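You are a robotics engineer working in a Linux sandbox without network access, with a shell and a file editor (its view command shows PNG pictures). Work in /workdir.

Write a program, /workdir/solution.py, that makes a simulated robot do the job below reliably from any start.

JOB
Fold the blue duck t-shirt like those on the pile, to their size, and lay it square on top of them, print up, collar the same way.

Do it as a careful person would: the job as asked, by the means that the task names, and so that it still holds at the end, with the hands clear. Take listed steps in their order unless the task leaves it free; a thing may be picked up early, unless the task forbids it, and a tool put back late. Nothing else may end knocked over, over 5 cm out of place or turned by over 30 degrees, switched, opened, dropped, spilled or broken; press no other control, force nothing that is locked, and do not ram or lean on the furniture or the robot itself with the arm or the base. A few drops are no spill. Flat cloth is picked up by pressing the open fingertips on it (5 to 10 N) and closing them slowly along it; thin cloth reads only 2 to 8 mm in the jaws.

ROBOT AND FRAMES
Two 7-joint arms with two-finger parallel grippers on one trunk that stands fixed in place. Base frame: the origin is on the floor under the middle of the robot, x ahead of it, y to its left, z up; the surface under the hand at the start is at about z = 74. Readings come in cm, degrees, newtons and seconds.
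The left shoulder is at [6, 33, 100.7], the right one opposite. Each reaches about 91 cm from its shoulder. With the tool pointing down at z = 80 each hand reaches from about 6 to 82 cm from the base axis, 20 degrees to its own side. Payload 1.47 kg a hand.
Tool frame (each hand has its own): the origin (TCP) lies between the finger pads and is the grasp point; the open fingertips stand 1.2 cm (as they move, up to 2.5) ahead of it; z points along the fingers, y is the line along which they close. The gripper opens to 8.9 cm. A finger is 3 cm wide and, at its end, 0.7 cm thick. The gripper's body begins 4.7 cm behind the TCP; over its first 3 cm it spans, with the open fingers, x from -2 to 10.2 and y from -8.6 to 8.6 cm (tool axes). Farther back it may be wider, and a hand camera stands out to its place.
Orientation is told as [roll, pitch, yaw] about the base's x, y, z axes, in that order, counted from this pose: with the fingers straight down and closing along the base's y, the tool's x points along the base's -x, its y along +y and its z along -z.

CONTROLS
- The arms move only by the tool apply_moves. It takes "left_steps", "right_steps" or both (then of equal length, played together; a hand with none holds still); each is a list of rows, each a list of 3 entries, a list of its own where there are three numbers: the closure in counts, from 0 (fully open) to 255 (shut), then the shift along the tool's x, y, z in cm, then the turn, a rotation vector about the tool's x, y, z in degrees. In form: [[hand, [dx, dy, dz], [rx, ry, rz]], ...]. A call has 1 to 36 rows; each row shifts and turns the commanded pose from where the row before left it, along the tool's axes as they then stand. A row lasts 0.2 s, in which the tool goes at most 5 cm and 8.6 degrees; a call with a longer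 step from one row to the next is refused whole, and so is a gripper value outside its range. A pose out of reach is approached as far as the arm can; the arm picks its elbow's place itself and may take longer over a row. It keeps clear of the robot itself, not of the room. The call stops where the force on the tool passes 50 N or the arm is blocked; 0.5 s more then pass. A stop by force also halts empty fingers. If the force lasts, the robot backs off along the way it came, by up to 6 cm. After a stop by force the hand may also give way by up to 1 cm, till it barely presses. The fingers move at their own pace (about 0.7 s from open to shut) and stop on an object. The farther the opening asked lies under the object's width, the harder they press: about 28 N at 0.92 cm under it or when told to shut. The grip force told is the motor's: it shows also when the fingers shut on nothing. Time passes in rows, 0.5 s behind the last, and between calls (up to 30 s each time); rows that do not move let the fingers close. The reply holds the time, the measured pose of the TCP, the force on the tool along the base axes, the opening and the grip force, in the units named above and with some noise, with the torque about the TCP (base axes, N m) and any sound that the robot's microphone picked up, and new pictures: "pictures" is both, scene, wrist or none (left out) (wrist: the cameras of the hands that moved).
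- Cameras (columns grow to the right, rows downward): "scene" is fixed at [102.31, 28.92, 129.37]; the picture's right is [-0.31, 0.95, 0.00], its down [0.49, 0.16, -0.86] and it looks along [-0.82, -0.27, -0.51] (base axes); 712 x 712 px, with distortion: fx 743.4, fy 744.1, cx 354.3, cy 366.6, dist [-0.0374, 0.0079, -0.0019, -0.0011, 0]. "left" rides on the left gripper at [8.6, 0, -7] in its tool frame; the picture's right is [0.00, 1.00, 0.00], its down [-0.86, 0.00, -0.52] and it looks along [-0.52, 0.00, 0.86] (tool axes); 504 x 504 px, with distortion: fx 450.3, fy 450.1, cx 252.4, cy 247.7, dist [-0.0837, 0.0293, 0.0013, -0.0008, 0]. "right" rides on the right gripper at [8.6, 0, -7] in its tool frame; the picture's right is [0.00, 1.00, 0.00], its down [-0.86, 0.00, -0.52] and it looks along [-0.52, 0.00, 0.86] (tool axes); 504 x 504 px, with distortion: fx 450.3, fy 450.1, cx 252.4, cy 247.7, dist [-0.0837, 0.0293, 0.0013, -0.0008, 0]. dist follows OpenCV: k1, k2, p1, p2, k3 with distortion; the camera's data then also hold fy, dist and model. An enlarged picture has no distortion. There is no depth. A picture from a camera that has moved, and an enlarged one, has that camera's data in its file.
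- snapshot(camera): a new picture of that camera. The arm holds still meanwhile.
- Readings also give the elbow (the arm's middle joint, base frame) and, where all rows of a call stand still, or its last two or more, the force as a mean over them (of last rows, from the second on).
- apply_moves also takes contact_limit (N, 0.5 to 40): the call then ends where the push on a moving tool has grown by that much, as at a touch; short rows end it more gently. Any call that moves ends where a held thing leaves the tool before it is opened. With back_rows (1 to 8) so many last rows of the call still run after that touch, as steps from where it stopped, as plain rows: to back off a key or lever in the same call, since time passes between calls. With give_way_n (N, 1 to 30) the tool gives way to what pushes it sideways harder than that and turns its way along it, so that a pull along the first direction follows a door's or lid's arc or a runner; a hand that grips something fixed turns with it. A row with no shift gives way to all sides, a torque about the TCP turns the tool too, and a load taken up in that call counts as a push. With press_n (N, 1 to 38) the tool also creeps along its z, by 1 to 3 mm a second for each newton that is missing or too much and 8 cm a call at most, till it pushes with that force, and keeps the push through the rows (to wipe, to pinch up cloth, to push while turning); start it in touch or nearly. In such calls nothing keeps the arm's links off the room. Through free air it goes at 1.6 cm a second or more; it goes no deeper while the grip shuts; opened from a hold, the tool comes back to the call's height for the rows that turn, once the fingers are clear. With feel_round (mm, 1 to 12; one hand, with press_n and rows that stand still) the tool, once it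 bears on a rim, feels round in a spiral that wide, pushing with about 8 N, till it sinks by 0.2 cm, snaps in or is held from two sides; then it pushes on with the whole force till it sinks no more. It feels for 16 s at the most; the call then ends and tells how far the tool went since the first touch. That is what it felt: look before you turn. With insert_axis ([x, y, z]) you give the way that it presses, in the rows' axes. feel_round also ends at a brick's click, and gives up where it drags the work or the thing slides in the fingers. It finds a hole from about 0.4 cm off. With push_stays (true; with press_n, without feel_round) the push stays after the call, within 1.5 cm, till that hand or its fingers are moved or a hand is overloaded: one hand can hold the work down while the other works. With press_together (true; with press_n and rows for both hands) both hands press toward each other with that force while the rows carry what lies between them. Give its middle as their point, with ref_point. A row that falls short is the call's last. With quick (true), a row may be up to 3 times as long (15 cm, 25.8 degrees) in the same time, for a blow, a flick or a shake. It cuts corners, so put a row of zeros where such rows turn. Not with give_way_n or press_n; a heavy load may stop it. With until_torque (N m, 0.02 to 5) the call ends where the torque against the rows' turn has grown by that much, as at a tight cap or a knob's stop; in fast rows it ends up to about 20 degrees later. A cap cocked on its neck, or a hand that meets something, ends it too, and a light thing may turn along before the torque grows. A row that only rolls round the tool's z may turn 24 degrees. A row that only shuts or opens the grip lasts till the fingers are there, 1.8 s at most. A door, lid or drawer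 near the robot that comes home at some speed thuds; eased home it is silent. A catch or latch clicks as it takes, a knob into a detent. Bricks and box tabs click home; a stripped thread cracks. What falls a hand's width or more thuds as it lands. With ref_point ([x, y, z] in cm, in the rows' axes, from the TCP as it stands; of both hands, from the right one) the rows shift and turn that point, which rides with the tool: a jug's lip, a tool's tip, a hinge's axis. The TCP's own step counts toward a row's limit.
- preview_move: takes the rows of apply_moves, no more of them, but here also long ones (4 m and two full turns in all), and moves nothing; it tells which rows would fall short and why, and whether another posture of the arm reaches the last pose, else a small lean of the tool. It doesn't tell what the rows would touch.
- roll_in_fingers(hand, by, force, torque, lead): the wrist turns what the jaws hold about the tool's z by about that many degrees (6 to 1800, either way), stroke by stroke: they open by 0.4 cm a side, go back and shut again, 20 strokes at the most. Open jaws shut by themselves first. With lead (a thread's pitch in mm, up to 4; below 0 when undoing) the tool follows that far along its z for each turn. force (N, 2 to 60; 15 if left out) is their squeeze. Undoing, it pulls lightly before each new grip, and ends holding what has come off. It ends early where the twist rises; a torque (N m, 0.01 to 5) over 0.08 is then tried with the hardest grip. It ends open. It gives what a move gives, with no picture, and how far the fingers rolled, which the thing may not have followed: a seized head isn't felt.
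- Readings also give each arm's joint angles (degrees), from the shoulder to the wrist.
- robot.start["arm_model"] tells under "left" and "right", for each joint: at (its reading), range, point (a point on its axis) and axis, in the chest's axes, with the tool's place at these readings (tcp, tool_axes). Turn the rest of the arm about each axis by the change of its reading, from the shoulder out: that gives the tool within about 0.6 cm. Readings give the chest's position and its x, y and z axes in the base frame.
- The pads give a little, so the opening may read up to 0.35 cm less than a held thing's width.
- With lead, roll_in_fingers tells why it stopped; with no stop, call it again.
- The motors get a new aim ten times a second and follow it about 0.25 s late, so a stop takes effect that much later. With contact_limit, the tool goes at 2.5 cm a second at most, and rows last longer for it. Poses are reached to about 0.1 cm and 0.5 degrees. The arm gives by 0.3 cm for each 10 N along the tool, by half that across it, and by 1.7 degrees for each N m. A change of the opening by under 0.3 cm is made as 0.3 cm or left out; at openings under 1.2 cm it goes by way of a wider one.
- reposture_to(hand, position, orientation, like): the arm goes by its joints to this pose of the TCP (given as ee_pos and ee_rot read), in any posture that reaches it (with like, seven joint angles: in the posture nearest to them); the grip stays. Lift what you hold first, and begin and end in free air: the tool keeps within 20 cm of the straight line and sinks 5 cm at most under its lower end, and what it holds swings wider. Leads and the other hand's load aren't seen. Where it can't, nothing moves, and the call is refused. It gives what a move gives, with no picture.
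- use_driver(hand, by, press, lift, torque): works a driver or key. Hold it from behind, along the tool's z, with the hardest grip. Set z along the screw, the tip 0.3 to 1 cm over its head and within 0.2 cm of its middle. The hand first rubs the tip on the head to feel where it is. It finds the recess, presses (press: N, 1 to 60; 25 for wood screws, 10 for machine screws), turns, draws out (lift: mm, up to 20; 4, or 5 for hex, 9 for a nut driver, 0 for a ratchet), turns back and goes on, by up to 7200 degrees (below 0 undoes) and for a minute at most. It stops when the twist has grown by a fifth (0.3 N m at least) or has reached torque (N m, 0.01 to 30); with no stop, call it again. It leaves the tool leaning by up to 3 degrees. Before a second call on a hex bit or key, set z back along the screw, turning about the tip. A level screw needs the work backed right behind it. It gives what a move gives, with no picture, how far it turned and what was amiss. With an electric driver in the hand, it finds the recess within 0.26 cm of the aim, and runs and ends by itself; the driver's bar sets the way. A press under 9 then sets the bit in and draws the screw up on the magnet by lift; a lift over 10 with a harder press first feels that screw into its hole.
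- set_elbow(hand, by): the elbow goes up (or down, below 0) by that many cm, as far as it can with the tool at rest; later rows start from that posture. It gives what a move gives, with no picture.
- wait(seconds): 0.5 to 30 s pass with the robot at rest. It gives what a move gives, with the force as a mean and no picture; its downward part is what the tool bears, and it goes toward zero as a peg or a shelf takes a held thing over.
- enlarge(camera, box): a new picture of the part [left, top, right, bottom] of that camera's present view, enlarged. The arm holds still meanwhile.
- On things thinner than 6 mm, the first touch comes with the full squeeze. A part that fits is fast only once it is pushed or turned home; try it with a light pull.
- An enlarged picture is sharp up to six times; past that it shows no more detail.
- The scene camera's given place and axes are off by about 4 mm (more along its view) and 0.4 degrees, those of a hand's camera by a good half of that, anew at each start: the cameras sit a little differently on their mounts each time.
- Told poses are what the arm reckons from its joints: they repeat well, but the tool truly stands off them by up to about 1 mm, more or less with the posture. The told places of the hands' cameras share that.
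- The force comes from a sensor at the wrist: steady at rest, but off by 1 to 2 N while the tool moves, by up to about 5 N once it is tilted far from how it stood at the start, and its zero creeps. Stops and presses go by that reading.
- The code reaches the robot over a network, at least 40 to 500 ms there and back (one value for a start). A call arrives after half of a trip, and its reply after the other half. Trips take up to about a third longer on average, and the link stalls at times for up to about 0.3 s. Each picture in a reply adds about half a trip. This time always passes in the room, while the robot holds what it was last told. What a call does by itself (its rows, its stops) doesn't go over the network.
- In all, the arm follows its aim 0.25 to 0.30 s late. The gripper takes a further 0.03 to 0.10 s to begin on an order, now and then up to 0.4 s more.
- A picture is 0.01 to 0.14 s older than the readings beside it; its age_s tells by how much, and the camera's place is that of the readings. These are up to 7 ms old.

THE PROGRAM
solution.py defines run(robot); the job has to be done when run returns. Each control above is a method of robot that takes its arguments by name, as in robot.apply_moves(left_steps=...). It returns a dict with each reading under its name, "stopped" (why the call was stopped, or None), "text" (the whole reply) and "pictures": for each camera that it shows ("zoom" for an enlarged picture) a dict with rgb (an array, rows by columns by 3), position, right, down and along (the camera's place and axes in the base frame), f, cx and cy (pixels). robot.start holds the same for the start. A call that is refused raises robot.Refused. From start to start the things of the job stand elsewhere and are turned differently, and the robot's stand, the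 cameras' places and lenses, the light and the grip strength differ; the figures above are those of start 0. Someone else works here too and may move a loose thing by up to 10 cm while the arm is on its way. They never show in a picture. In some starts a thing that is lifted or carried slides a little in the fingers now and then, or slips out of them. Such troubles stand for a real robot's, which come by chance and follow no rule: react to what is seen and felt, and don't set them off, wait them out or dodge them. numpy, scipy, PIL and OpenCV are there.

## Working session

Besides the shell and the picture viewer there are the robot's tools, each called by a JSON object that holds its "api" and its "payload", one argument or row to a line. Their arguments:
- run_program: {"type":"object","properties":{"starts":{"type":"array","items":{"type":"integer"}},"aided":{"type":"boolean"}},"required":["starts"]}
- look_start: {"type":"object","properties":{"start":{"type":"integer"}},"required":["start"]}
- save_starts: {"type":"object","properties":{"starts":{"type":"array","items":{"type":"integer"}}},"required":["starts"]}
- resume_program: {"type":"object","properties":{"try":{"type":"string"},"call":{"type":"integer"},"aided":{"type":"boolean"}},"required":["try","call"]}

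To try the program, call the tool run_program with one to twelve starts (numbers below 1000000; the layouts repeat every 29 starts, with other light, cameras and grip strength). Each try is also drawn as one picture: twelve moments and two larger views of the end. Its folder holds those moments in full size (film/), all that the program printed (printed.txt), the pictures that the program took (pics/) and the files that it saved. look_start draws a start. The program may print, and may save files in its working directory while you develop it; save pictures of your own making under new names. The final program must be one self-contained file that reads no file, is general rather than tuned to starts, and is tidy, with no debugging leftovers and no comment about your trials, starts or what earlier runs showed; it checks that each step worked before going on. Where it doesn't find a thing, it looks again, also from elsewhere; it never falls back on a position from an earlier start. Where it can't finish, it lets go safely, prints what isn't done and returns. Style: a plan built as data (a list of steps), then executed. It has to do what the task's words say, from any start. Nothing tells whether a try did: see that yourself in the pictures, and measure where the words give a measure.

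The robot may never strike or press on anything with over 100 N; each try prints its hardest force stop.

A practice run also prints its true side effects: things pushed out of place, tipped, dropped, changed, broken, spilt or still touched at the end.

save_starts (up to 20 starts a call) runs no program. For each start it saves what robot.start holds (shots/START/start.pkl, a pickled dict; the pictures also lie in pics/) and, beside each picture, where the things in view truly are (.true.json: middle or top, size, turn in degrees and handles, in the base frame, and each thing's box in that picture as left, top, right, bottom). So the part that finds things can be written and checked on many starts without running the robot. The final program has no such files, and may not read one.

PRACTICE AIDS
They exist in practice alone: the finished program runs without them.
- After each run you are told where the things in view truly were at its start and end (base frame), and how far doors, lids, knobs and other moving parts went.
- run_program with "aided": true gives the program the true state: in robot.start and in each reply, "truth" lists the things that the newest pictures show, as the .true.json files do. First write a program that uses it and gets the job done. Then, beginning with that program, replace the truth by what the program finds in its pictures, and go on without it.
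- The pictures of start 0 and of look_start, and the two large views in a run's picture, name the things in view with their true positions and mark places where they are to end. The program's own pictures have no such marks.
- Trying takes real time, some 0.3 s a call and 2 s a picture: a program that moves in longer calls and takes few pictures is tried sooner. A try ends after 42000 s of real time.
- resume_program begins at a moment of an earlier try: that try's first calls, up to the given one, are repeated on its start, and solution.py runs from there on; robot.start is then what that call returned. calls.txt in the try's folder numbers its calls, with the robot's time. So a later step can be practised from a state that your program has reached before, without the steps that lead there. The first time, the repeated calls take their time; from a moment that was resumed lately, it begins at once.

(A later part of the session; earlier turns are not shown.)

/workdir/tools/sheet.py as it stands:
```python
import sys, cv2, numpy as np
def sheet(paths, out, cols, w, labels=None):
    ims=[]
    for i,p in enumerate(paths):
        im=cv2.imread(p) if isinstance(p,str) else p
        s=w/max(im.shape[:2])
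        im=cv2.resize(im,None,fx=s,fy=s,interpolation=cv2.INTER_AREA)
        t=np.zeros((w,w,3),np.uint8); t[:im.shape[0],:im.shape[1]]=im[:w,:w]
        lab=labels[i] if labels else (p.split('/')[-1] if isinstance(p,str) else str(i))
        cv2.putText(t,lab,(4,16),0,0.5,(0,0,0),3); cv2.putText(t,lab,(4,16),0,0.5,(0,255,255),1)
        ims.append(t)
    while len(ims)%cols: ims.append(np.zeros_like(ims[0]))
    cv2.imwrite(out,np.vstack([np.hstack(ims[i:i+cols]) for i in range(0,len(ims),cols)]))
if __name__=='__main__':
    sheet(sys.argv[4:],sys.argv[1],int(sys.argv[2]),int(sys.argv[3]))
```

View /workdir/tmp/s1.png

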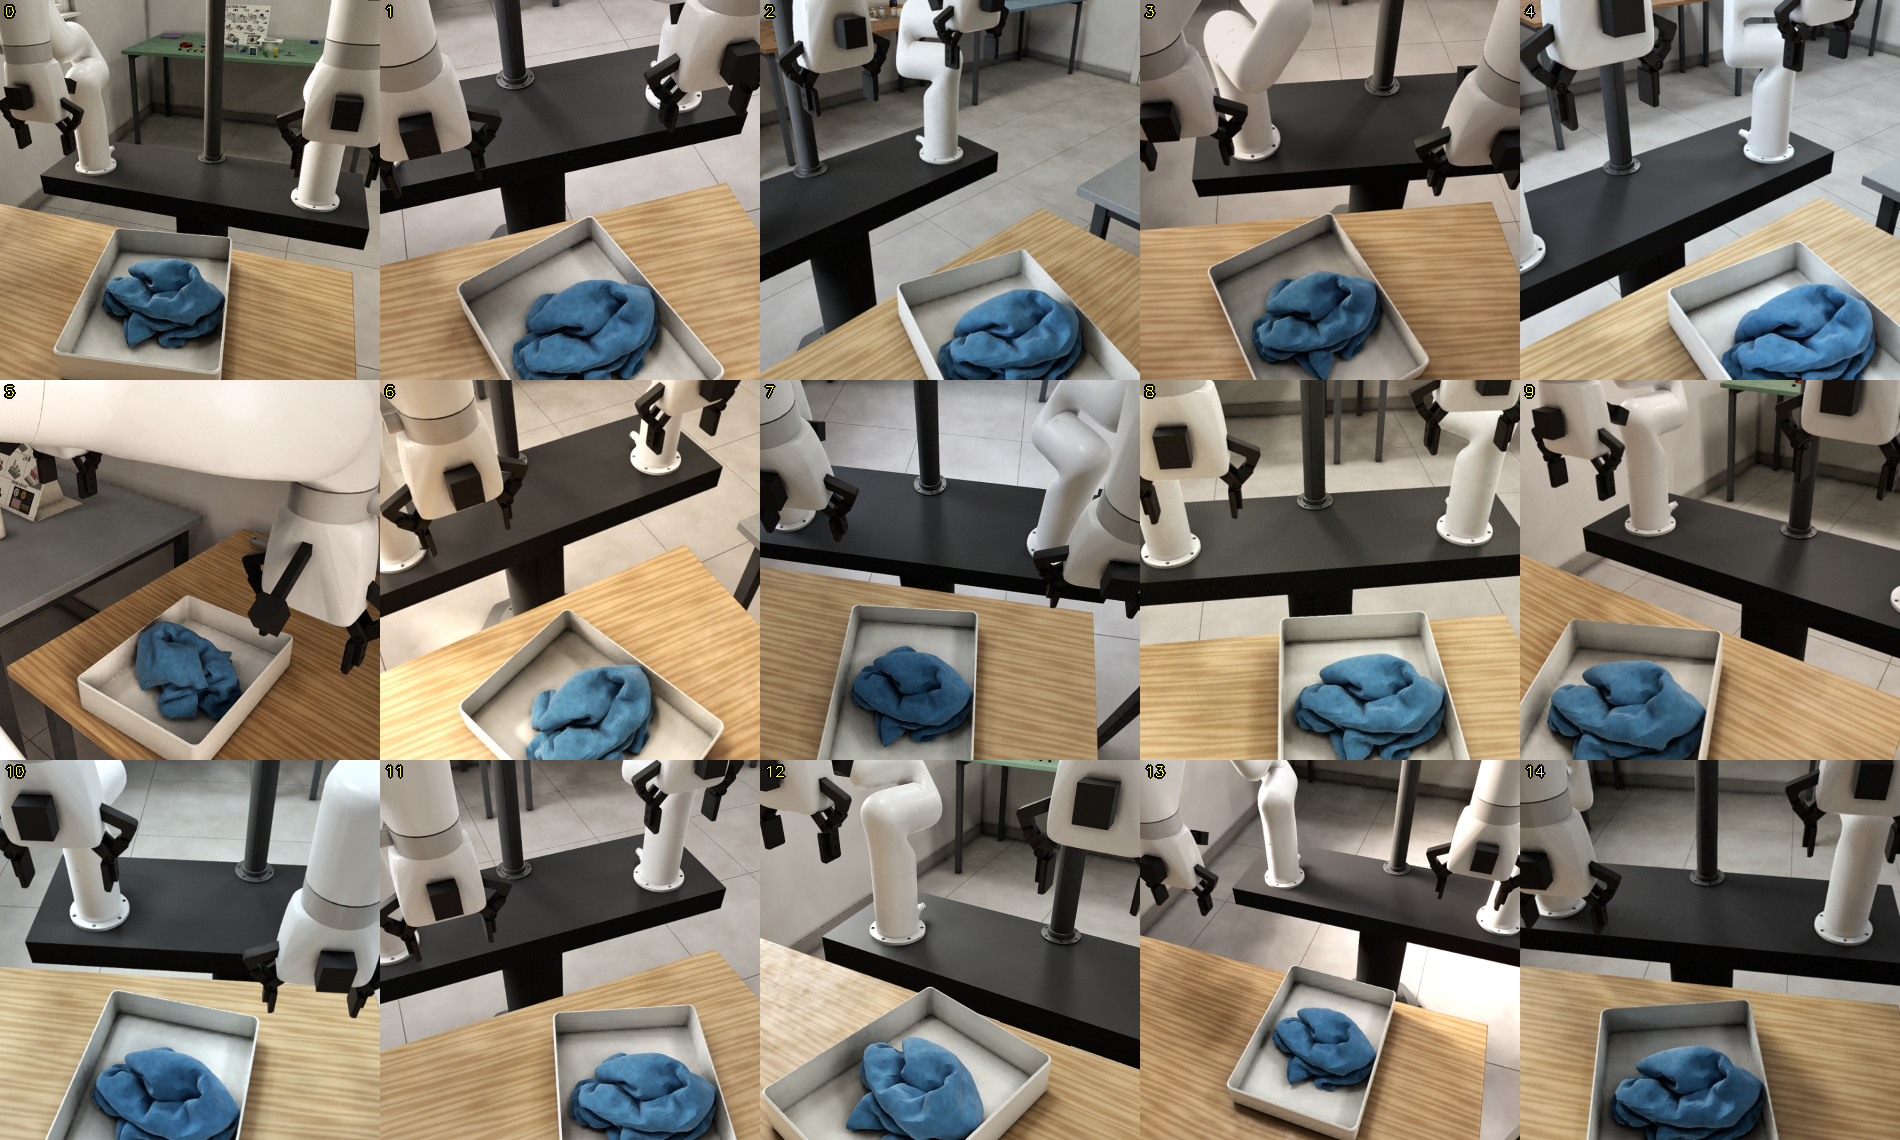

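View /workdir/tmp/s2.png

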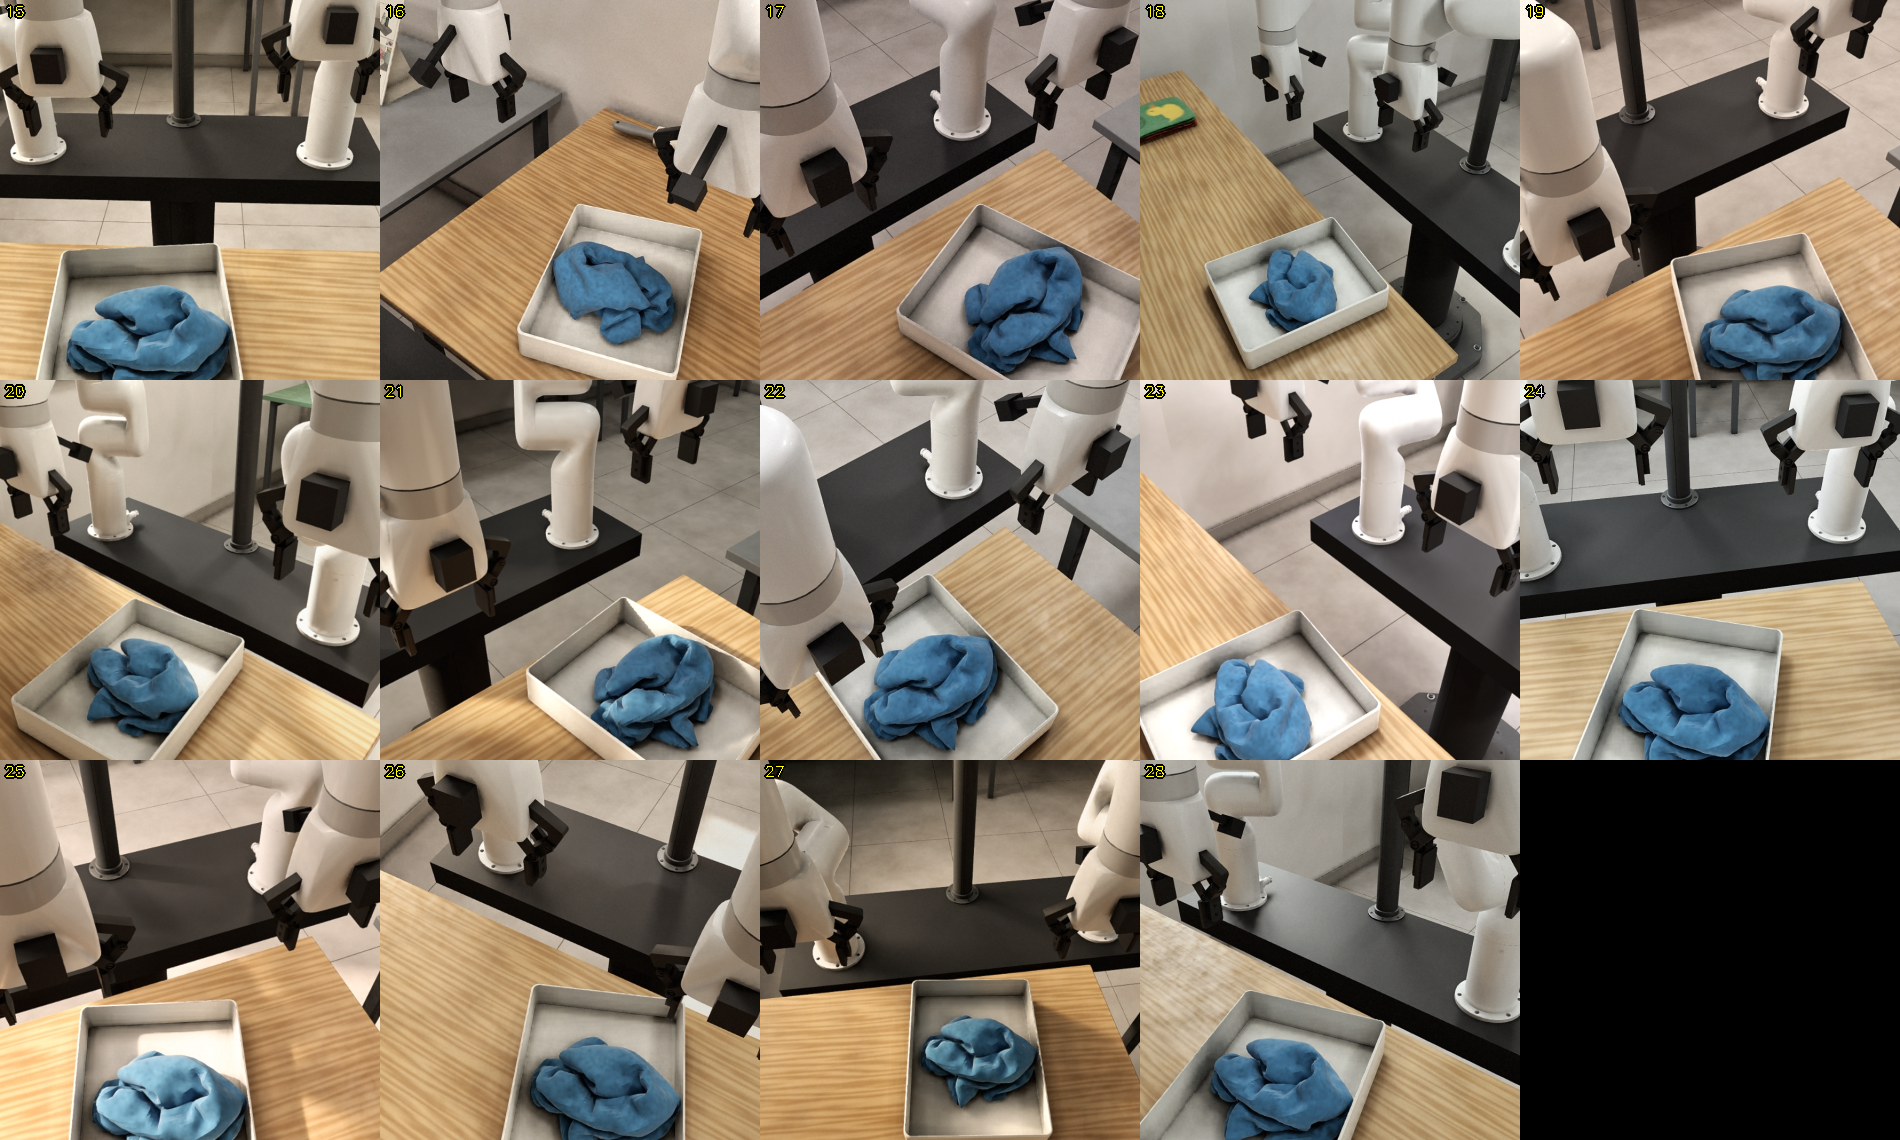

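```bash
cd /workdir; cat > tools/base.py <<'EOF'
import numpy as np, cv2
from scipy.spatial.transform import Rotation as Rot
R0 = np.diag([-1.0, 1.0, -1.0])
def rot_of(rpy):
    return Rot.from_euler('xyz', rpy, degrees=True).as_matrix() @ R0
def rpy_of(R):
    return Rot.from_matrix(R @ R0.T).as_euler('xyz', degrees=True)
class Bot:
    def __init__(s, robot):
        s.r = robot; s.last = robot.start
        s.grip = {'left': 0, 'right': 0}
    def pose(s, h):
        return np.array(s.last[h + '_ee_pos']), rot_of(s.last[h + '_ee_rot'])
    def rows(s, h, p1, R1, n):
        p0, Ra = s.pose(h)
        rv = Rot.from_matrix(Ra.T @ R1).as_rotvec()
        out = []; R = Ra
        for i in range(n):
            out.append([s.grip[h], (R.T @ (p1 - p0) / n).tolist(), np.degrees(rv / n).tolist()])
            R = R @ Rot.from_rotvec(rv / n).as_matrix()
        return out
    def go(s, goals, v=4.0, w=7.0, **kw):
        n = 1
        for h, (p, R) in goals.items():
            p0, Ra = s.pose(h)
            n = max(n, int(np.ceil(np.linalg.norm(np.array(p) - p0) / v)), int(np.ceil(np.degrees(Rot.from_matrix(Ra.T @ R).magnitude()) / w)))
        rows = {h + '_steps': s.rows(h, np.array(p, float), R, n) for h, (p, R) in goals.items()}
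        for i in range(0, n, 36):
            k = kw if i + 36 >= n else {}
            s.last = s.r.apply_moves(**{a: b[i:i + 36] for a, b in rows.items()}, **k)
        return s.last
EOF
cat tools/base.py > solution.py; cat >> solution.py <<'EOF'
import pickle, time
def run(robot):
    b = Bot(robot); pics = []
    for L, R in [(([35, 25, 125], [0, 20, 0]), ([35, -25, 125], [0, 20, 0])),
                 (([35, 45, 125], [0, 0, 40]), ([35, -50, 125], [0, 0, -40])),
                 (([40, 10, 130], [0, -10, 0]), ([30, -65, 125], [0, 0, -70])),
                 (([40, 10, 130], [0, -10, -40]), ([40, -65, 125], [0, 25, 0]))]:
        t=time.time()
        r = b.go({'left': (L[0], rot_of(L[1])), 'right': (R[0], rot_of(R[1]))}, pictures='both')
        print(r['text']); print(r.get('truth')); print(list(r['pictures']), time.time()-t)
        pics.append(r['pictures'])
    pickle.dump(pics, open('survey.pkl', 'wb'))
EOF
```

```text
(no output)
```

{"api": "run_program", "payload": {
  "starts": [0],
  "aided": true
}}

```text
start 0: the program ran to its end; ended at 9 s after 4 calls; force stops 0; side effects: none; picture: runs/004_start0/film.png
truly, at the start (base frame, cm): blue duck t-shirt middle [55.1, 8.5, 77.5], its own corners (two of the hem, then the upper outer ends) [[58.9, 6.3, 74.6], [53.0, 6.4, 74.5], [47.1, 3.9, 74.5], [59.2, 12.9, 74.5]], the middle of its top edge [49.2, 9.0, 76.6], 20% lying open; washing tray middle [55.2, 7.4, 77.2], turned -80.0 degrees
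truly, at the end (base frame, cm): blue duck t-shirt middle [55.1, 8.5, 77.5], its own corners (two of the hem, then the upper outer ends) [[58.9, 6.3, 74.6], [53.0, 6.4, 74.5], [47.1, 3.9, 74.5], [59.2, 12.9, 74.5]], the middle of its top edge [49.2, 9.0, 76.6], 20% lying open
ime: 6.8
left_ee_pos: [40.04, 10.09, 130.1]
left_ee_rot: [-0.1, -10.2, 0.1]
left_wrist_force: [0.1, 0.3, 0.2]
left_wrist_torque: [-0.04, 0.03, -0.01]
left_opening: 8.87
left_grasp_force: 0.1
left_joint angles: [70.8, -4.0, -29.7, 65.1, -9.2, 110.4, -142.7]
left_elbow: [9.31, 31.5, 130.2]
right_ee_pos: [30.02, -64.93, 125.09]
right_ee_rot: [0.0, 0.0, -69.7]
right_wrist_force: [0.3, 0.3, 0.2]
right_wrist_torque: [-0.04, 0.04, 0.0]
right_opening: 8.87
right_grasp_force: 0.0
right_joint angles: [62.9, -42.5, -55.9, 68.8, -45.4, 128.3, -127.0]
right_elbow: [1.79, -50.7, 124.29]
left joints allow a turn about the tool's z of: [30.0, -310.0]
right joints allow a turn about the tool's z of: [330.0, -60.0]
chest position: [0.01, 0.03, 100.7]
chest axes: [[1.0, -0.0001, 0.0], [0.0001, 1.0, -0.0002], [0.0, 0.0002, 1.0]]
[{'name': 'blue duck t-shirt', 'centre': [55.1, 8.5, 77.5], 'corners': [[65.3, 6.5, 76.1], [54.1, 19.4, 79.5], [45.8, 4.3, 75.7], [54.6, -3.2, 74.7]], 'top_z': 84.1, 'own_corners': [[58.9, 6.3, 74.6], [53.0, 6.4, 74.5], [47.1, 3.9, 74.5], [59.2, 12.9, 74.5]], 'lies_open': 0.2, 'neck': [49.2, 9.0, 76.6]}]
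['scene', 'right', 'left'] 10.034659147262573
time: 9.0
left_ee_pos: [40.02, 10.02, 130.06]
left_ee_rot: [-0.1, -10.2, -25.5]
left_wrist_force: [0.3, 0.4, 0.3]
left_wrist_torque: [-0.06, 0.06, -0.01]
left_opening: 8.87
left_grasp_force: 0.0
left_joint angles: [71.0, -6.6, -30.9, 68.0, -6.0, 107.6, -167.9]
left_elbow: [8.91, 32.8, 130.3]
right_ee_pos: [35.35, -65.0, 124.8]
right_ee_rot: [-4.2, 13.4, -32.9]
right_wrist_force: [-0.2, -0.1, 0.3]
right_wrist_torque: [-0.01, -0.04, 0.0]
right_opening: 8.87
right_grasp_force: 0.1
right_joint angles: [116.3, -42.6, -69.5, 25.9, -85.2, 153.7, -175.9]
right_elbow: [18.6, -47.41, 123.51]
right hand out of reach, approached as far as the arm can: row 7 (row 7: joint 7 at its end (1 is at the shoulder); short by 1.0 cm and 7.0 degrees)
left joints allow a turn about the tool's z of: [10.0, -340.0]
right joints allow a turn about the tool's z of: [360.0, 0.0]
chest position: [0.01, 0.0, 100.7]
chest axes: [[1.0, 0.0001, 0.0], [-0.0001, 1.0, 0.0001], [0.0, -0.0001, 1.0]]
[{'name': 'blue duck t-shirt', 'centre': [55.1, 8.5, 77.5], 'corners': [[65.3, 6.5, 76.1], [54.1, 19.4, 79.5], [45.8, 4.3, 75.7], [54.6, -3.2, 74.7]], 'top_z': 84.1, 'own_corners': [[58.9, 6.3, 74.6], [53.0, 6.4, 74.5], [47.1, 3.9, 74.5], [59.2, 12.9, 74.5]], 'lies_open': 0.2, 'neck': [49.2, 9.0, 76.6]}]
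['scene', 'right', 'left'] 9.541467905044556
```

```bash
cd /workdir; ls -R runs/004_start0; cat runs/004_start0/calls.txt; python3 tools/sheet.py tmp/s1.png 4 480 $(ls runs/004_start0/pics/*left.png | tail -4) $(ls runs/004_start0/pics/*right.png | tail -4)
```

```text
runs/004_start0:
calls.txt
film
film.png
pics
printed.txt
solution.py
survey.pkl

runs/004_start0/film:
00_0s.png
01_0s.png
02_2s.png
03_2s.png
04_4s.png
05_4s.png
06_7s.png
07_7s.png
08_9s.png
09_9s.png
10_9s.png
11_9s.png

runs/004_start0/pics:
000_left.json
000_left.png
000_right.json
000_right.png
000_scene.json
000_scene.png
001_left.json
001_left.png
001_right.json
001_right.png
001_scene.json
001_scene.png
002_left.json
002_left.png
002_right.json
002_right.png
002_scene.json
002_scene.png
003_left.json
003_left.png
003_right.json
003_right.png
003_scene.json
003_scene.png
004_left.json
004_left.png
004_right.json
004_right.png
004_scene.json
004_scene.png
1 2.2 s apply_moves
2 4.3 s apply_moves
3 6.8 s apply_moves
4 9.0 s apply_moves
```

View /workdir/runs/004_start0/film.png

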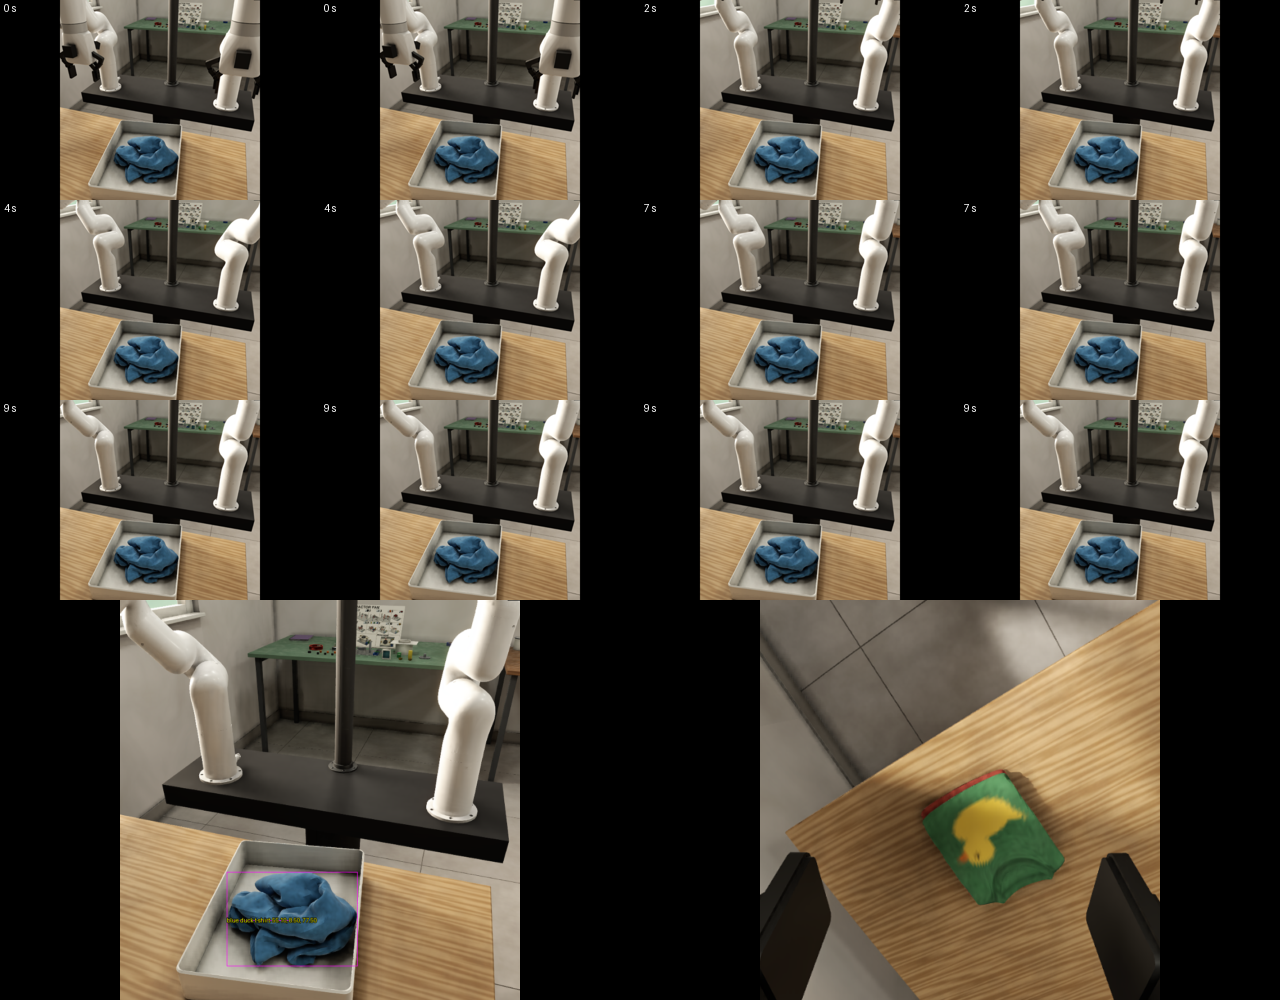

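View /workdir/tmp/s1.png

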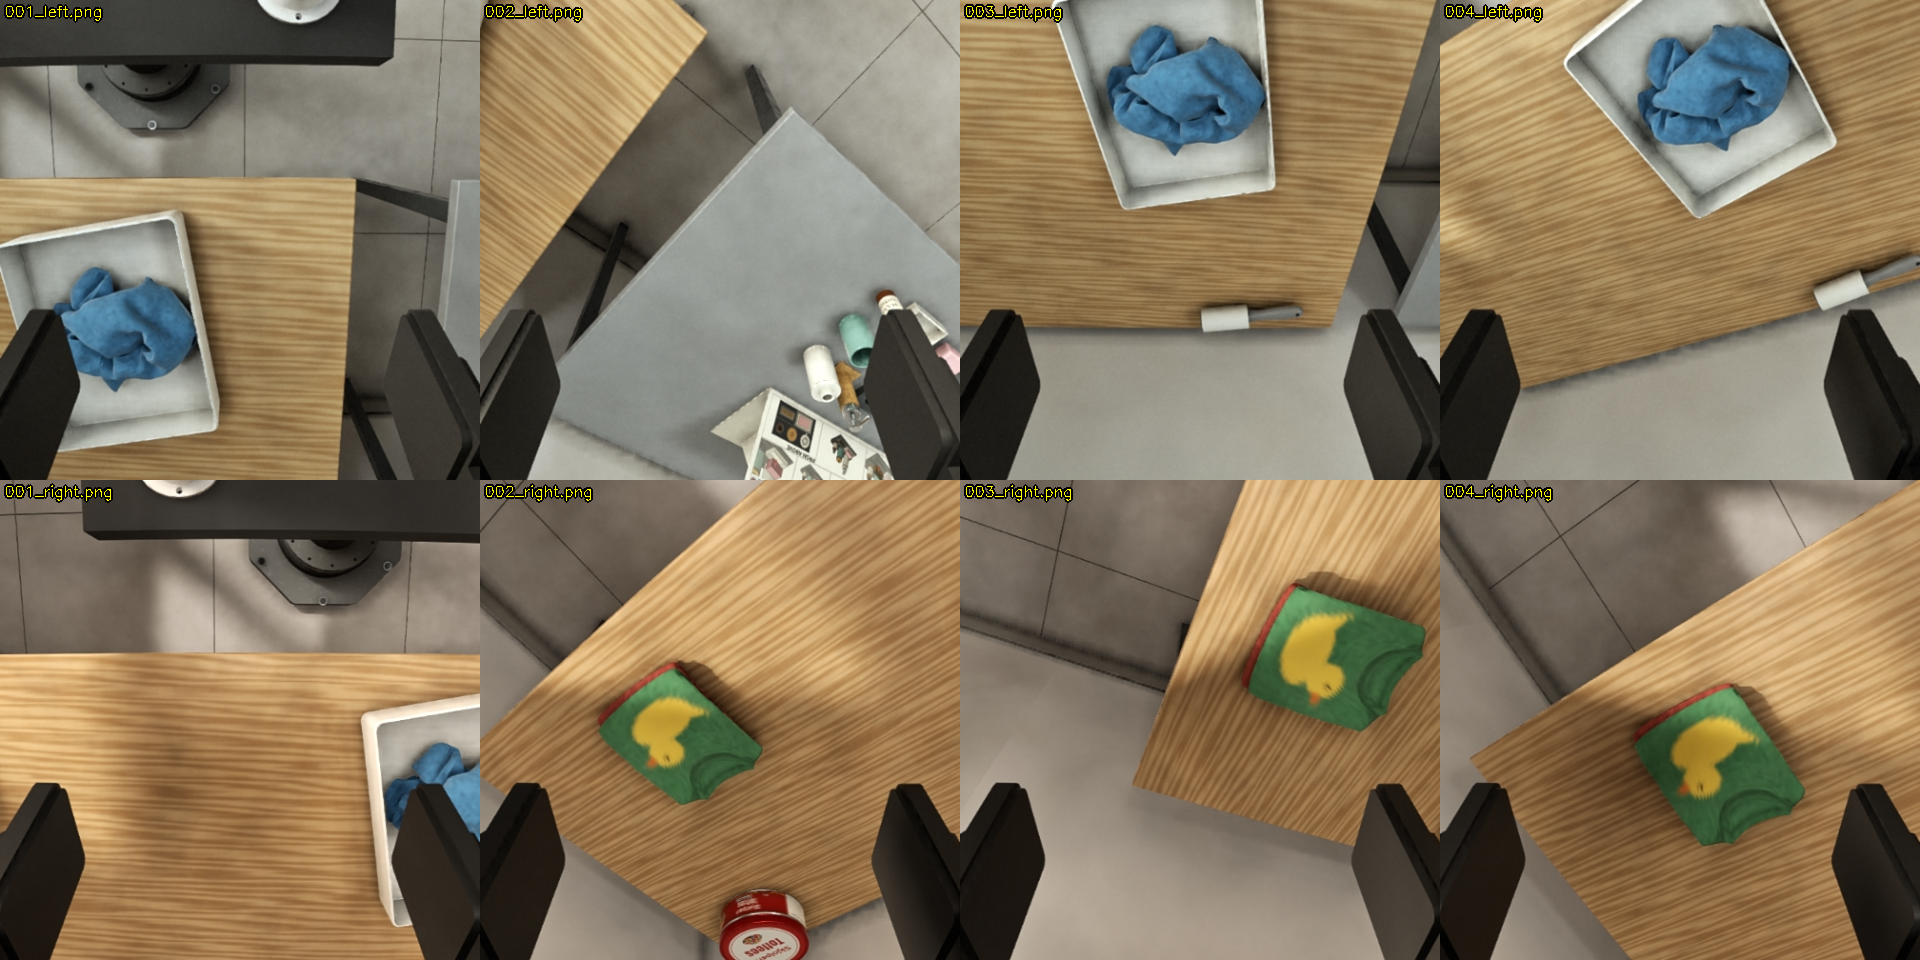

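```bash
cd /workdir; cat > tools/vis.py <<'EOF'
import numpy as np, cv2, json
def load(png):
    c=json.load(open(png[:-4]+'.json'))
    c={k:(np.array(v) if isinstance(v,list) else v) for k,v in c.items()}
    c['rgb']=cv2.imread(png)[:,:,::-1].copy()
    return c
def project(c,P):
    P=np.asarray(P,float)
    d=P-c['position']
    z=d@c['along']; zz=np.maximum(z,1e-3)
    x=d@c['right']/zz; y=d@c['down']/zz
    r2=x*x+y*y
    k=c.get('dist')
    if k is not None:
        k1,k2,p1,p2,k3=k
        g=1+k1*r2+k2*r2*r2+k3*r2**3
        x,y=x*g+2*p1*x*y+p2*(r2+2*x*x), y*g+p1*(r2+2*y*y)+2*p2*x*y
    u=c['f']*x+c['cx']; v=c.get('fy',c['f'])*y+c['cy']
    bad=(z<1)|(r2>1.2)
    return np.stack([np.where(bad,-1e4,u),np.where(bad,-1e4,v)],-1)
def ortho(c,x0,x1,y0,y1,z=74,ppc=8):
    # picture as robot sees: up = +x, right = -y
    xs=x1-(np.arange(int((x1-x0)*ppc))+.5)/ppc; ys=y1-(np.arange(int((y1-y0)*ppc))+.5)/ppc
    X,Y=np.meshgrid(xs,ys,indexing='ij')
    uv=project(c,np.stack([X,Y,np.full_like(X,z)],-1)).astype(np.float32)
    im=cv2.remap(c['rgb'],uv[...,0],uv[...,1],cv2.INTER_LINEAR)
    h,w=c['rgb'].shape[:2]
    ok=(uv[...,0]>0)&(uv[...,0]<w-1)&(uv[...,1]>0)&(uv[...,1]<h-1)
    if w==504: ok&=~((uv[...,1]>310)&((uv[...,0]<100)|(uv[...,0]>400)))
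    return im,ok,uv
def grid(im,x0,x1,y0,y1,ppc,step=10):
    im=im.copy()
    for x in range(int(np.ceil(x0/step))*step,int(x1)+1,step):
        r=int((x1-x)*ppc); cv2.line(im,(0,r),(im.shape[1],r),(255,255,255),1); cv2.putText(im,str(x),(2,r-2),0,.45,(255,0,255),1)
    for y in range(int(np.ceil(y0/step))*step,int(y1)+1,step):
        r=int((y1-y)*ppc); cv2.line(im,(r,0),(r,im.shape[0]),(255,255,255),1); cv2.putText(im,str(y),(r+2,12),0,.45,(255,0,255),1)
    return im
def mosaic(cs,x0,x1,y0,y1,z=74,ppc=8):
    best=None
    for c in cs:
        im,ok,uv=ortho(c,x0,x1,y0,y1,z,ppc)
        s=np.where(ok,np.linalg.norm(uv-[c['cx'],c['cy']],axis=-1),1e9)
        if best is None: best=s; out=im*ok[...,None]
        else:
            m=s<best; out[m]=im[m]; best=np.minimum(best,s)
    return out.astype(np.uint8)
EOF
python3 - <<'EOF'
import sys,glob; sys.path.insert(0,'tools')
from vis import *
cs=[load(p) for p in sorted(glob.glob('runs/004_start0/pics/00[1-4]_[lr]*.png'))]
B=(15,115,-120,55)
cv2.imwrite('tmp/s1.png',grid(mosaic(cs,*B,74,9),*B,9)[:,:,::-1])
EOF
```

```text
(no output)
```

View /workdir/tmp/s1.png

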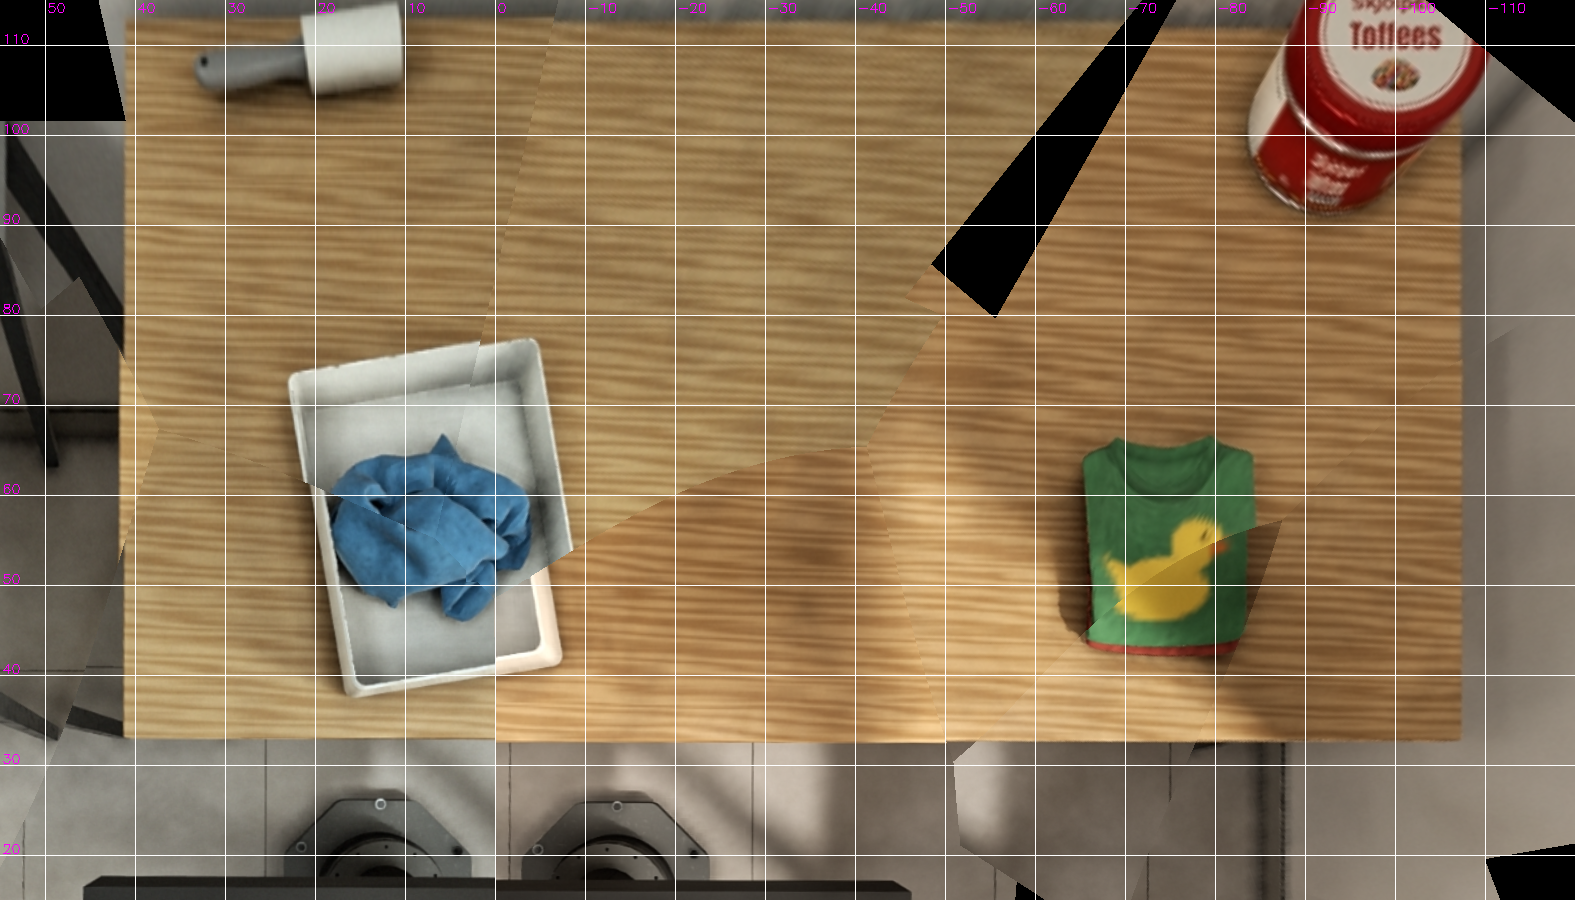

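```bash
cd /workdir; cat tools/base.py > solution.py; cat >> solution.py <<'EOF'
def run(robot):
    b = Bot(robot)
    r = b.go({'left': ([42, 20, 135], rot_of([0, 8, 0])), 'right': ([42, -28, 135], rot_of([0, 8, 0]))}, pictures='wrist')
    r = b.go({'right': ([35, -65, 135], rot_of([0, 5, -35]))}, pictures='wrist')
EOF
```

```text
(no output)
```

{"api": "run_program", "payload": {
  "starts": [1,2,3,4,5,6,7,9,12,16,20,27]
}}

```text
start 1: the program ran to its end; ended at 5 s after 2 calls; force stops 0; side effects: none; picture: runs/005_start1/film.png
truly, at the start (base frame, cm): blue duck t-shirt middle [56.1, -3.5, 77.5], its own corners (two of the hem, then the upper outer ends) [[60.1, -5.2, 74.6], [54.3, -5.8, 74.5], [48.8, -9.0, 74.5], [59.7, 1.4, 74.5]], the middle of its top edge [50.2, -3.7, 76.6], 20% lying open; washing tray middle [56.3, -4.6, 77.2], turned -73.0 degrees
truly, at the end (base frame, cm): blue duck t-shirt middle [56.1, -3.5, 77.5], its own corners (two of the hem, then the upper outer ends) [[60.1, -5.2, 74.6], [54.3, -5.8, 74.5], [48.8, -9.0, 74.5], [59.7, 1.4, 74.5]], the middle of its top edge [50.2, -3.7, 76.6], 20% lying open

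start 2: the program ran to its end; ended at 5 s after 2 calls; force stops 0; side effects: none; picture: runs/005_start2/film.png
truly, at the start (base frame, cm): blue duck t-shirt middle [66.5, -5.9, 77.5], its own corners (two of the hem, then the upper outer ends) [[68.8, -9.5, 74.6], [63.7, -6.6, 74.5], [57.3, -6.1, 74.5], [72.3, -3.9, 74.5]], the middle of its top edge [61.6, -2.6, 76.6], 20% lying open
truly, at the end (base frame, cm): blue duck t-shirt middle [66.5, -5.9, 77.5], its own corners (two of the hem, then the upper outer ends) [[68.8, -9.5, 74.6], [63.7, -6.6, 74.5], [57.3, -6.1, 74.5], [72.3, -3.9, 74.5]], the middle of its top edge [61.6, -2.6, 76.6], 20% lying open

start 3: the program ran to its end; ended at 6 s after 2 calls; force stops 0; side effects: none; picture: runs/005_start3/film.png
truly, at the start (base frame, cm): blue duck t-shirt middle [50.7, -21.6, 77.5], its own corners (two of the hem, then the upper outer ends) [[54.9, -22.8, 74.6], [49.1, -24.1, 74.5], [44.0, -27.9, 74.5], [53.7, -16.3, 74.5]], the middle of its top edge [44.9, -22.4, 76.6], 20% lying open; washing tray middle [51.0, -22.6, 77.2], turned -67.0 degrees
truly, at the end (base frame, cm): blue duck t-shirt middle [50.7, -21.6, 77.5], its own corners (two of the hem, then the upper outer ends) [[54.9, -22.8, 74.6], [49.1, -24.1, 74.5], [44.0, -27.9, 74.5], [53.7, -16.3, 74.5]], the middle of its top edge [44.9, -22.4, 76.6], 20% lying open

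start 4: the program ran to its end; ended at 6 s after 2 calls; force stops 0; side effects: none; picture: runs/005_start4/film.png
truly, at the start (base frame, cm): blue duck t-shirt middle [54.8, -9.0, 77.5], its own corners (two of the hem, then the upper outer ends) [[57.7, -12.2, 74.6], [52.1, -10.2, 74.5], [45.8, -10.7, 74.5], [60.2, -6.1, 74.5]], the middle of its top edge [49.5, -6.5, 76.6], 20% lying open; washing tray middle [54.5, -10.0, 77.2], turned -100.0 degrees
truly, at the end (base frame, cm): blue duck t-shirt middle [54.8, -9.0, 77.5], its own corners (two of the hem, then the upper outer ends) [[57.7, -12.2, 74.6], [52.1, -10.2, 74.5], [45.8, -10.7, 74.5], [60.2, -6.1, 74.5]], the middle of its top edge [49.5, -6.5, 76.6], 20% lying open

start 5: the program ran to its end; ended at 5 s after 2 calls; force stops 0; side effects: none; picture: runs/005_start5/film.png
truly, at the start (base frame, cm): blue duck t-shirt middle [57.2, -12.1, 77.5], its own corners (two of the hem, then the upper outer ends) [[60.7, -14.6, 74.6], [54.8, -13.9, 74.5], [48.8, -15.9, 74.5], [61.7, -8.1, 74.5]], the middle of its top edge [51.4, -11.0, 76.6], 20% lying open; washing tray middle [57.1, -13.2, 77.2], turned -86.0 degrees
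truly, at the end (base frame, cm): blue duck t-shirt middle [57.2, -12.1, 77.5], its own corners (two of the hem, then the upper outer ends) [[60.7, -14.6, 74.6], [54.8, -13.9, 74.5], [48.8, -15.9, 74.5], [61.7, -8.1, 74.5]], the middle of its top edge [51.4, -11.0, 76.6], 20% lying open

start 6: the program ran to its end; ended at 6 s after 2 calls; force stops 0; side effects: none; picture: runs/005_start6/film.png
truly, at the start (base frame, cm): blue duck t-shirt middle [58.8, -15.1, 77.5], its own corners (two of the hem, then the upper outer ends) [[62.9, -16.6, 74.6], [57.0, -17.5, 74.5], [51.7, -21.0, 74.5], [62.0, -10.0, 74.5]], the middle of its top edge [52.9, -15.6, 76.6], 20% lying open; washing tray middle [59.0, -16.2, 77.2], turned -70.0 degrees
truly, at the end (base frame, cm): blue duck t-shirt middle [58.8, -15.1, 77.5], its own corners (two of the hem, then the upper outer ends) [[62.9, -16.6, 74.6], [57.0, -17.5, 74.5], [51.7, -21.0, 74.5], [62.0, -10.0, 74.5]], the middle of its top edge [52.9, -15.6, 76.6], 20% lying open

start 7: the program ran to its end; ended at 6 s after 2 calls; force stops 0; side effects: none; picture: runs/005_start7/film.png
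truly, at the start (base frame, cm): blue duck t-shirt middle [47.8, 7.8, 77.5], its own corners (two of the hem, then the upper outer ends) [[51.4, 5.4, 74.6], [45.5, 5.9, 74.5], [39.5, 3.9, 74.5], [52.2, 12.0, 74.5]], the middle of its top edge [42.0, 8.8, 76.6], 20% lying open; washing tray middle [47.8, 6.8, 77.2], turned -85.0 degrees
truly, at the end (base frame, cm): blue duck t-shirt middle [47.8, 7.8, 77.5], its own corners (two of the hem, then the upper outer ends) [[51.4, 5.4, 74.6], [45.5, 5.9, 74.5], [39.5, 3.9, 74.5], [52.2, 12.0, 74.5]], the middle of its top edge [42.0, 8.8, 76.6], 20% lying open

start 9: the program ran to its end; ended at 5 s after 2 calls; force stops 0; side effects: none; picture: runs/005_start9/film.png
truly, at the start (base frame, cm): blue duck t-shirt middle [59.4, 4.2, 77.5], its own corners (two of the hem, then the upper outer ends) [[63.6, 3.1, 74.6], [57.9, 1.7, 74.5], [52.8, -2.2, 74.5], [62.3, 9.6, 74.5]], the middle of its top edge [53.6, 3.3, 76.6], 20% lying open; washing tray middle [59.7, 3.2, 77.2], turned -66.0 degrees
truly, at the end (base frame, cm): blue duck t-shirt middle [59.4, 4.2, 77.5], its own corners (two of the hem, then the upper outer ends) [[63.6, 3.1, 74.6], [57.9, 1.7, 74.5], [52.8, -2.2, 74.5], [62.3, 9.6, 74.5]], the middle of its top edge [53.6, 3.3, 76.6], 20% lying open

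start 12: the program ran to its end; ended at 5 s after 2 calls; force stops 0; side effects: none; picture: runs/005_start12/film.png
truly, at the start (base frame, cm): blue duck t-shirt middle [46.1, -2.9, 77.5], its own corners (two of the hem, then the upper outer ends) [[48.7, -6.4, 74.6], [43.3, -3.9, 74.5], [37.0, -3.8, 74.5], [51.7, -0.5, 74.5]], the middle of its top edge [41.0, 0.0, 76.6], 20% lying open; washing tray middle [45.7, -3.9, 77.2], turned -104.0 degrees
truly, at the end (base frame, cm): blue duck t-shirt middle [46.1, -2.9, 77.5], its own corners (two of the hem, then the upper outer ends) [[48.7, -6.4, 74.6], [43.3, -3.9, 74.5], [37.0, -3.8, 74.5], [51.7, -0.5, 74.5]], the middle of its top edge [41.0, 0.0, 76.6], 20% lying open

start 16: the program ran to its end; ended at 5 s after 2 calls; force stops 0; side effects: none; picture: runs/005_start16/film.png
truly, at the start (base frame, cm): blue duck t-shirt middle [42.4, -11.3, 77.5], its own corners (two of the hem, then the upper outer ends) [[46.5, -12.8, 74.6], [40.6, -13.6, 74.5], [35.2, -17.0, 74.5], [45.8, -6.2, 74.5]], the middle of its top edge [36.5, -11.6, 76.6], 20% lying open; washing tray middle [42.6, -12.3, 77.2], turned -71.0 degrees
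truly, at the end (base frame, cm): blue duck t-shirt middle [42.4, -11.3, 77.5], its own corners (two of the hem, then the upper outer ends) [[46.5, -12.8, 74.6], [40.6, -13.6, 74.5], [35.2, -17.0, 74.5], [45.8, -6.2, 74.5]], the middle of its top edge [36.5, -11.6, 76.6], 20% lying open

start 20: the program ran to its end; ended at 7 s after 2 calls; force stops 0; side effects: none; picture: runs/005_start20/film.png
truly, at the start (base frame, cm): blue duck t-shirt middle [44.3, 17.8, 77.5], its own corners (two of the hem, then the upper outer ends) [[48.1, 15.6, 74.6], [42.2, 15.7, 74.5], [36.3, 13.3, 74.5], [48.5, 22.2, 74.5]], the middle of its top edge [38.5, 18.4, 76.6], 20% lying open; washing tray middle [44.4, 16.7, 77.2], turned -81.0 degrees
truly, at the end (base frame, cm): blue duck t-shirt middle [44.3, 17.8, 77.5], its own corners (two of the hem, then the upper outer ends) [[48.1, 15.6, 74.6], [42.2, 15.7, 74.5], [36.3, 13.3, 74.5], [48.5, 22.2, 74.5]], the middle of its top edge [38.5, 18.4, 76.6], 20% lying open

start 27: the program ran to its end; ended at 5 s after 2 calls; force stops 0; side effects: none; picture: runs/005_start27/film.png
truly, at the start (base frame, cm): blue duck t-shirt middle [39.1, -4.1, 77.5], its own corners (two of the hem, then the upper outer ends) [[42.1, -7.2, 74.6], [36.5, -5.4, 74.5], [30.1, -6.2, 74.5], [44.3, -0.9, 74.5]], the middle of its top edge [33.6, -1.9, 76.6], 20% lying open; washing tray middle [38.8, -5.1, 77.2], turned -97.0 degrees
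truly, at the end (base frame, cm): blue duck t-shirt middle [39.1, -4.1, 77.5], its own corners (two of the hem, then the upper outer ends) [[42.1, -7.2, 74.6], [36.5, -5.4, 74.5], [30.1, -6.2, 74.5], [44.3, -0.9, 74.5]], the middle of its top edge [33.6, -1.9, 76.6], 20% lying open
```

```bash
cd /workdir; ls runs
```

```text
002_start1
004_start0
005_start1
005_start12
005_start16
005_start2
005_start20
005_start27
005_start3
005_start4
005_start5
005_start6
005_start7
005_start9
```

```bash
cd /workdir; python3 - <<'EOF'
import sys,glob; sys.path.insert(0,'tools')
from vis import *
ims=[]
for s in [1,2,3,4,5,6,7,9,12,16,20,27]:
    cs=[load(p) for p in sorted(glob.glob(f'runs/005_start{s}/pics/00[1-4]_[lr]*.png'))]
    B=(10,110,-125,60)
    im=grid(mosaic(cs,*B,74,3.4),*B,3.4,20)[:,:,::-1].copy()
    cv2.putText(im,str(s),(40,40),0,1,(0,255,255),2)
    ims.append(im)
cv2.imwrite('tmp/s1.png',np.vstack([np.hstack(ims[i:i+3]) for i in range(0,12,3)]))
EOF
```

```text
(no output)
```

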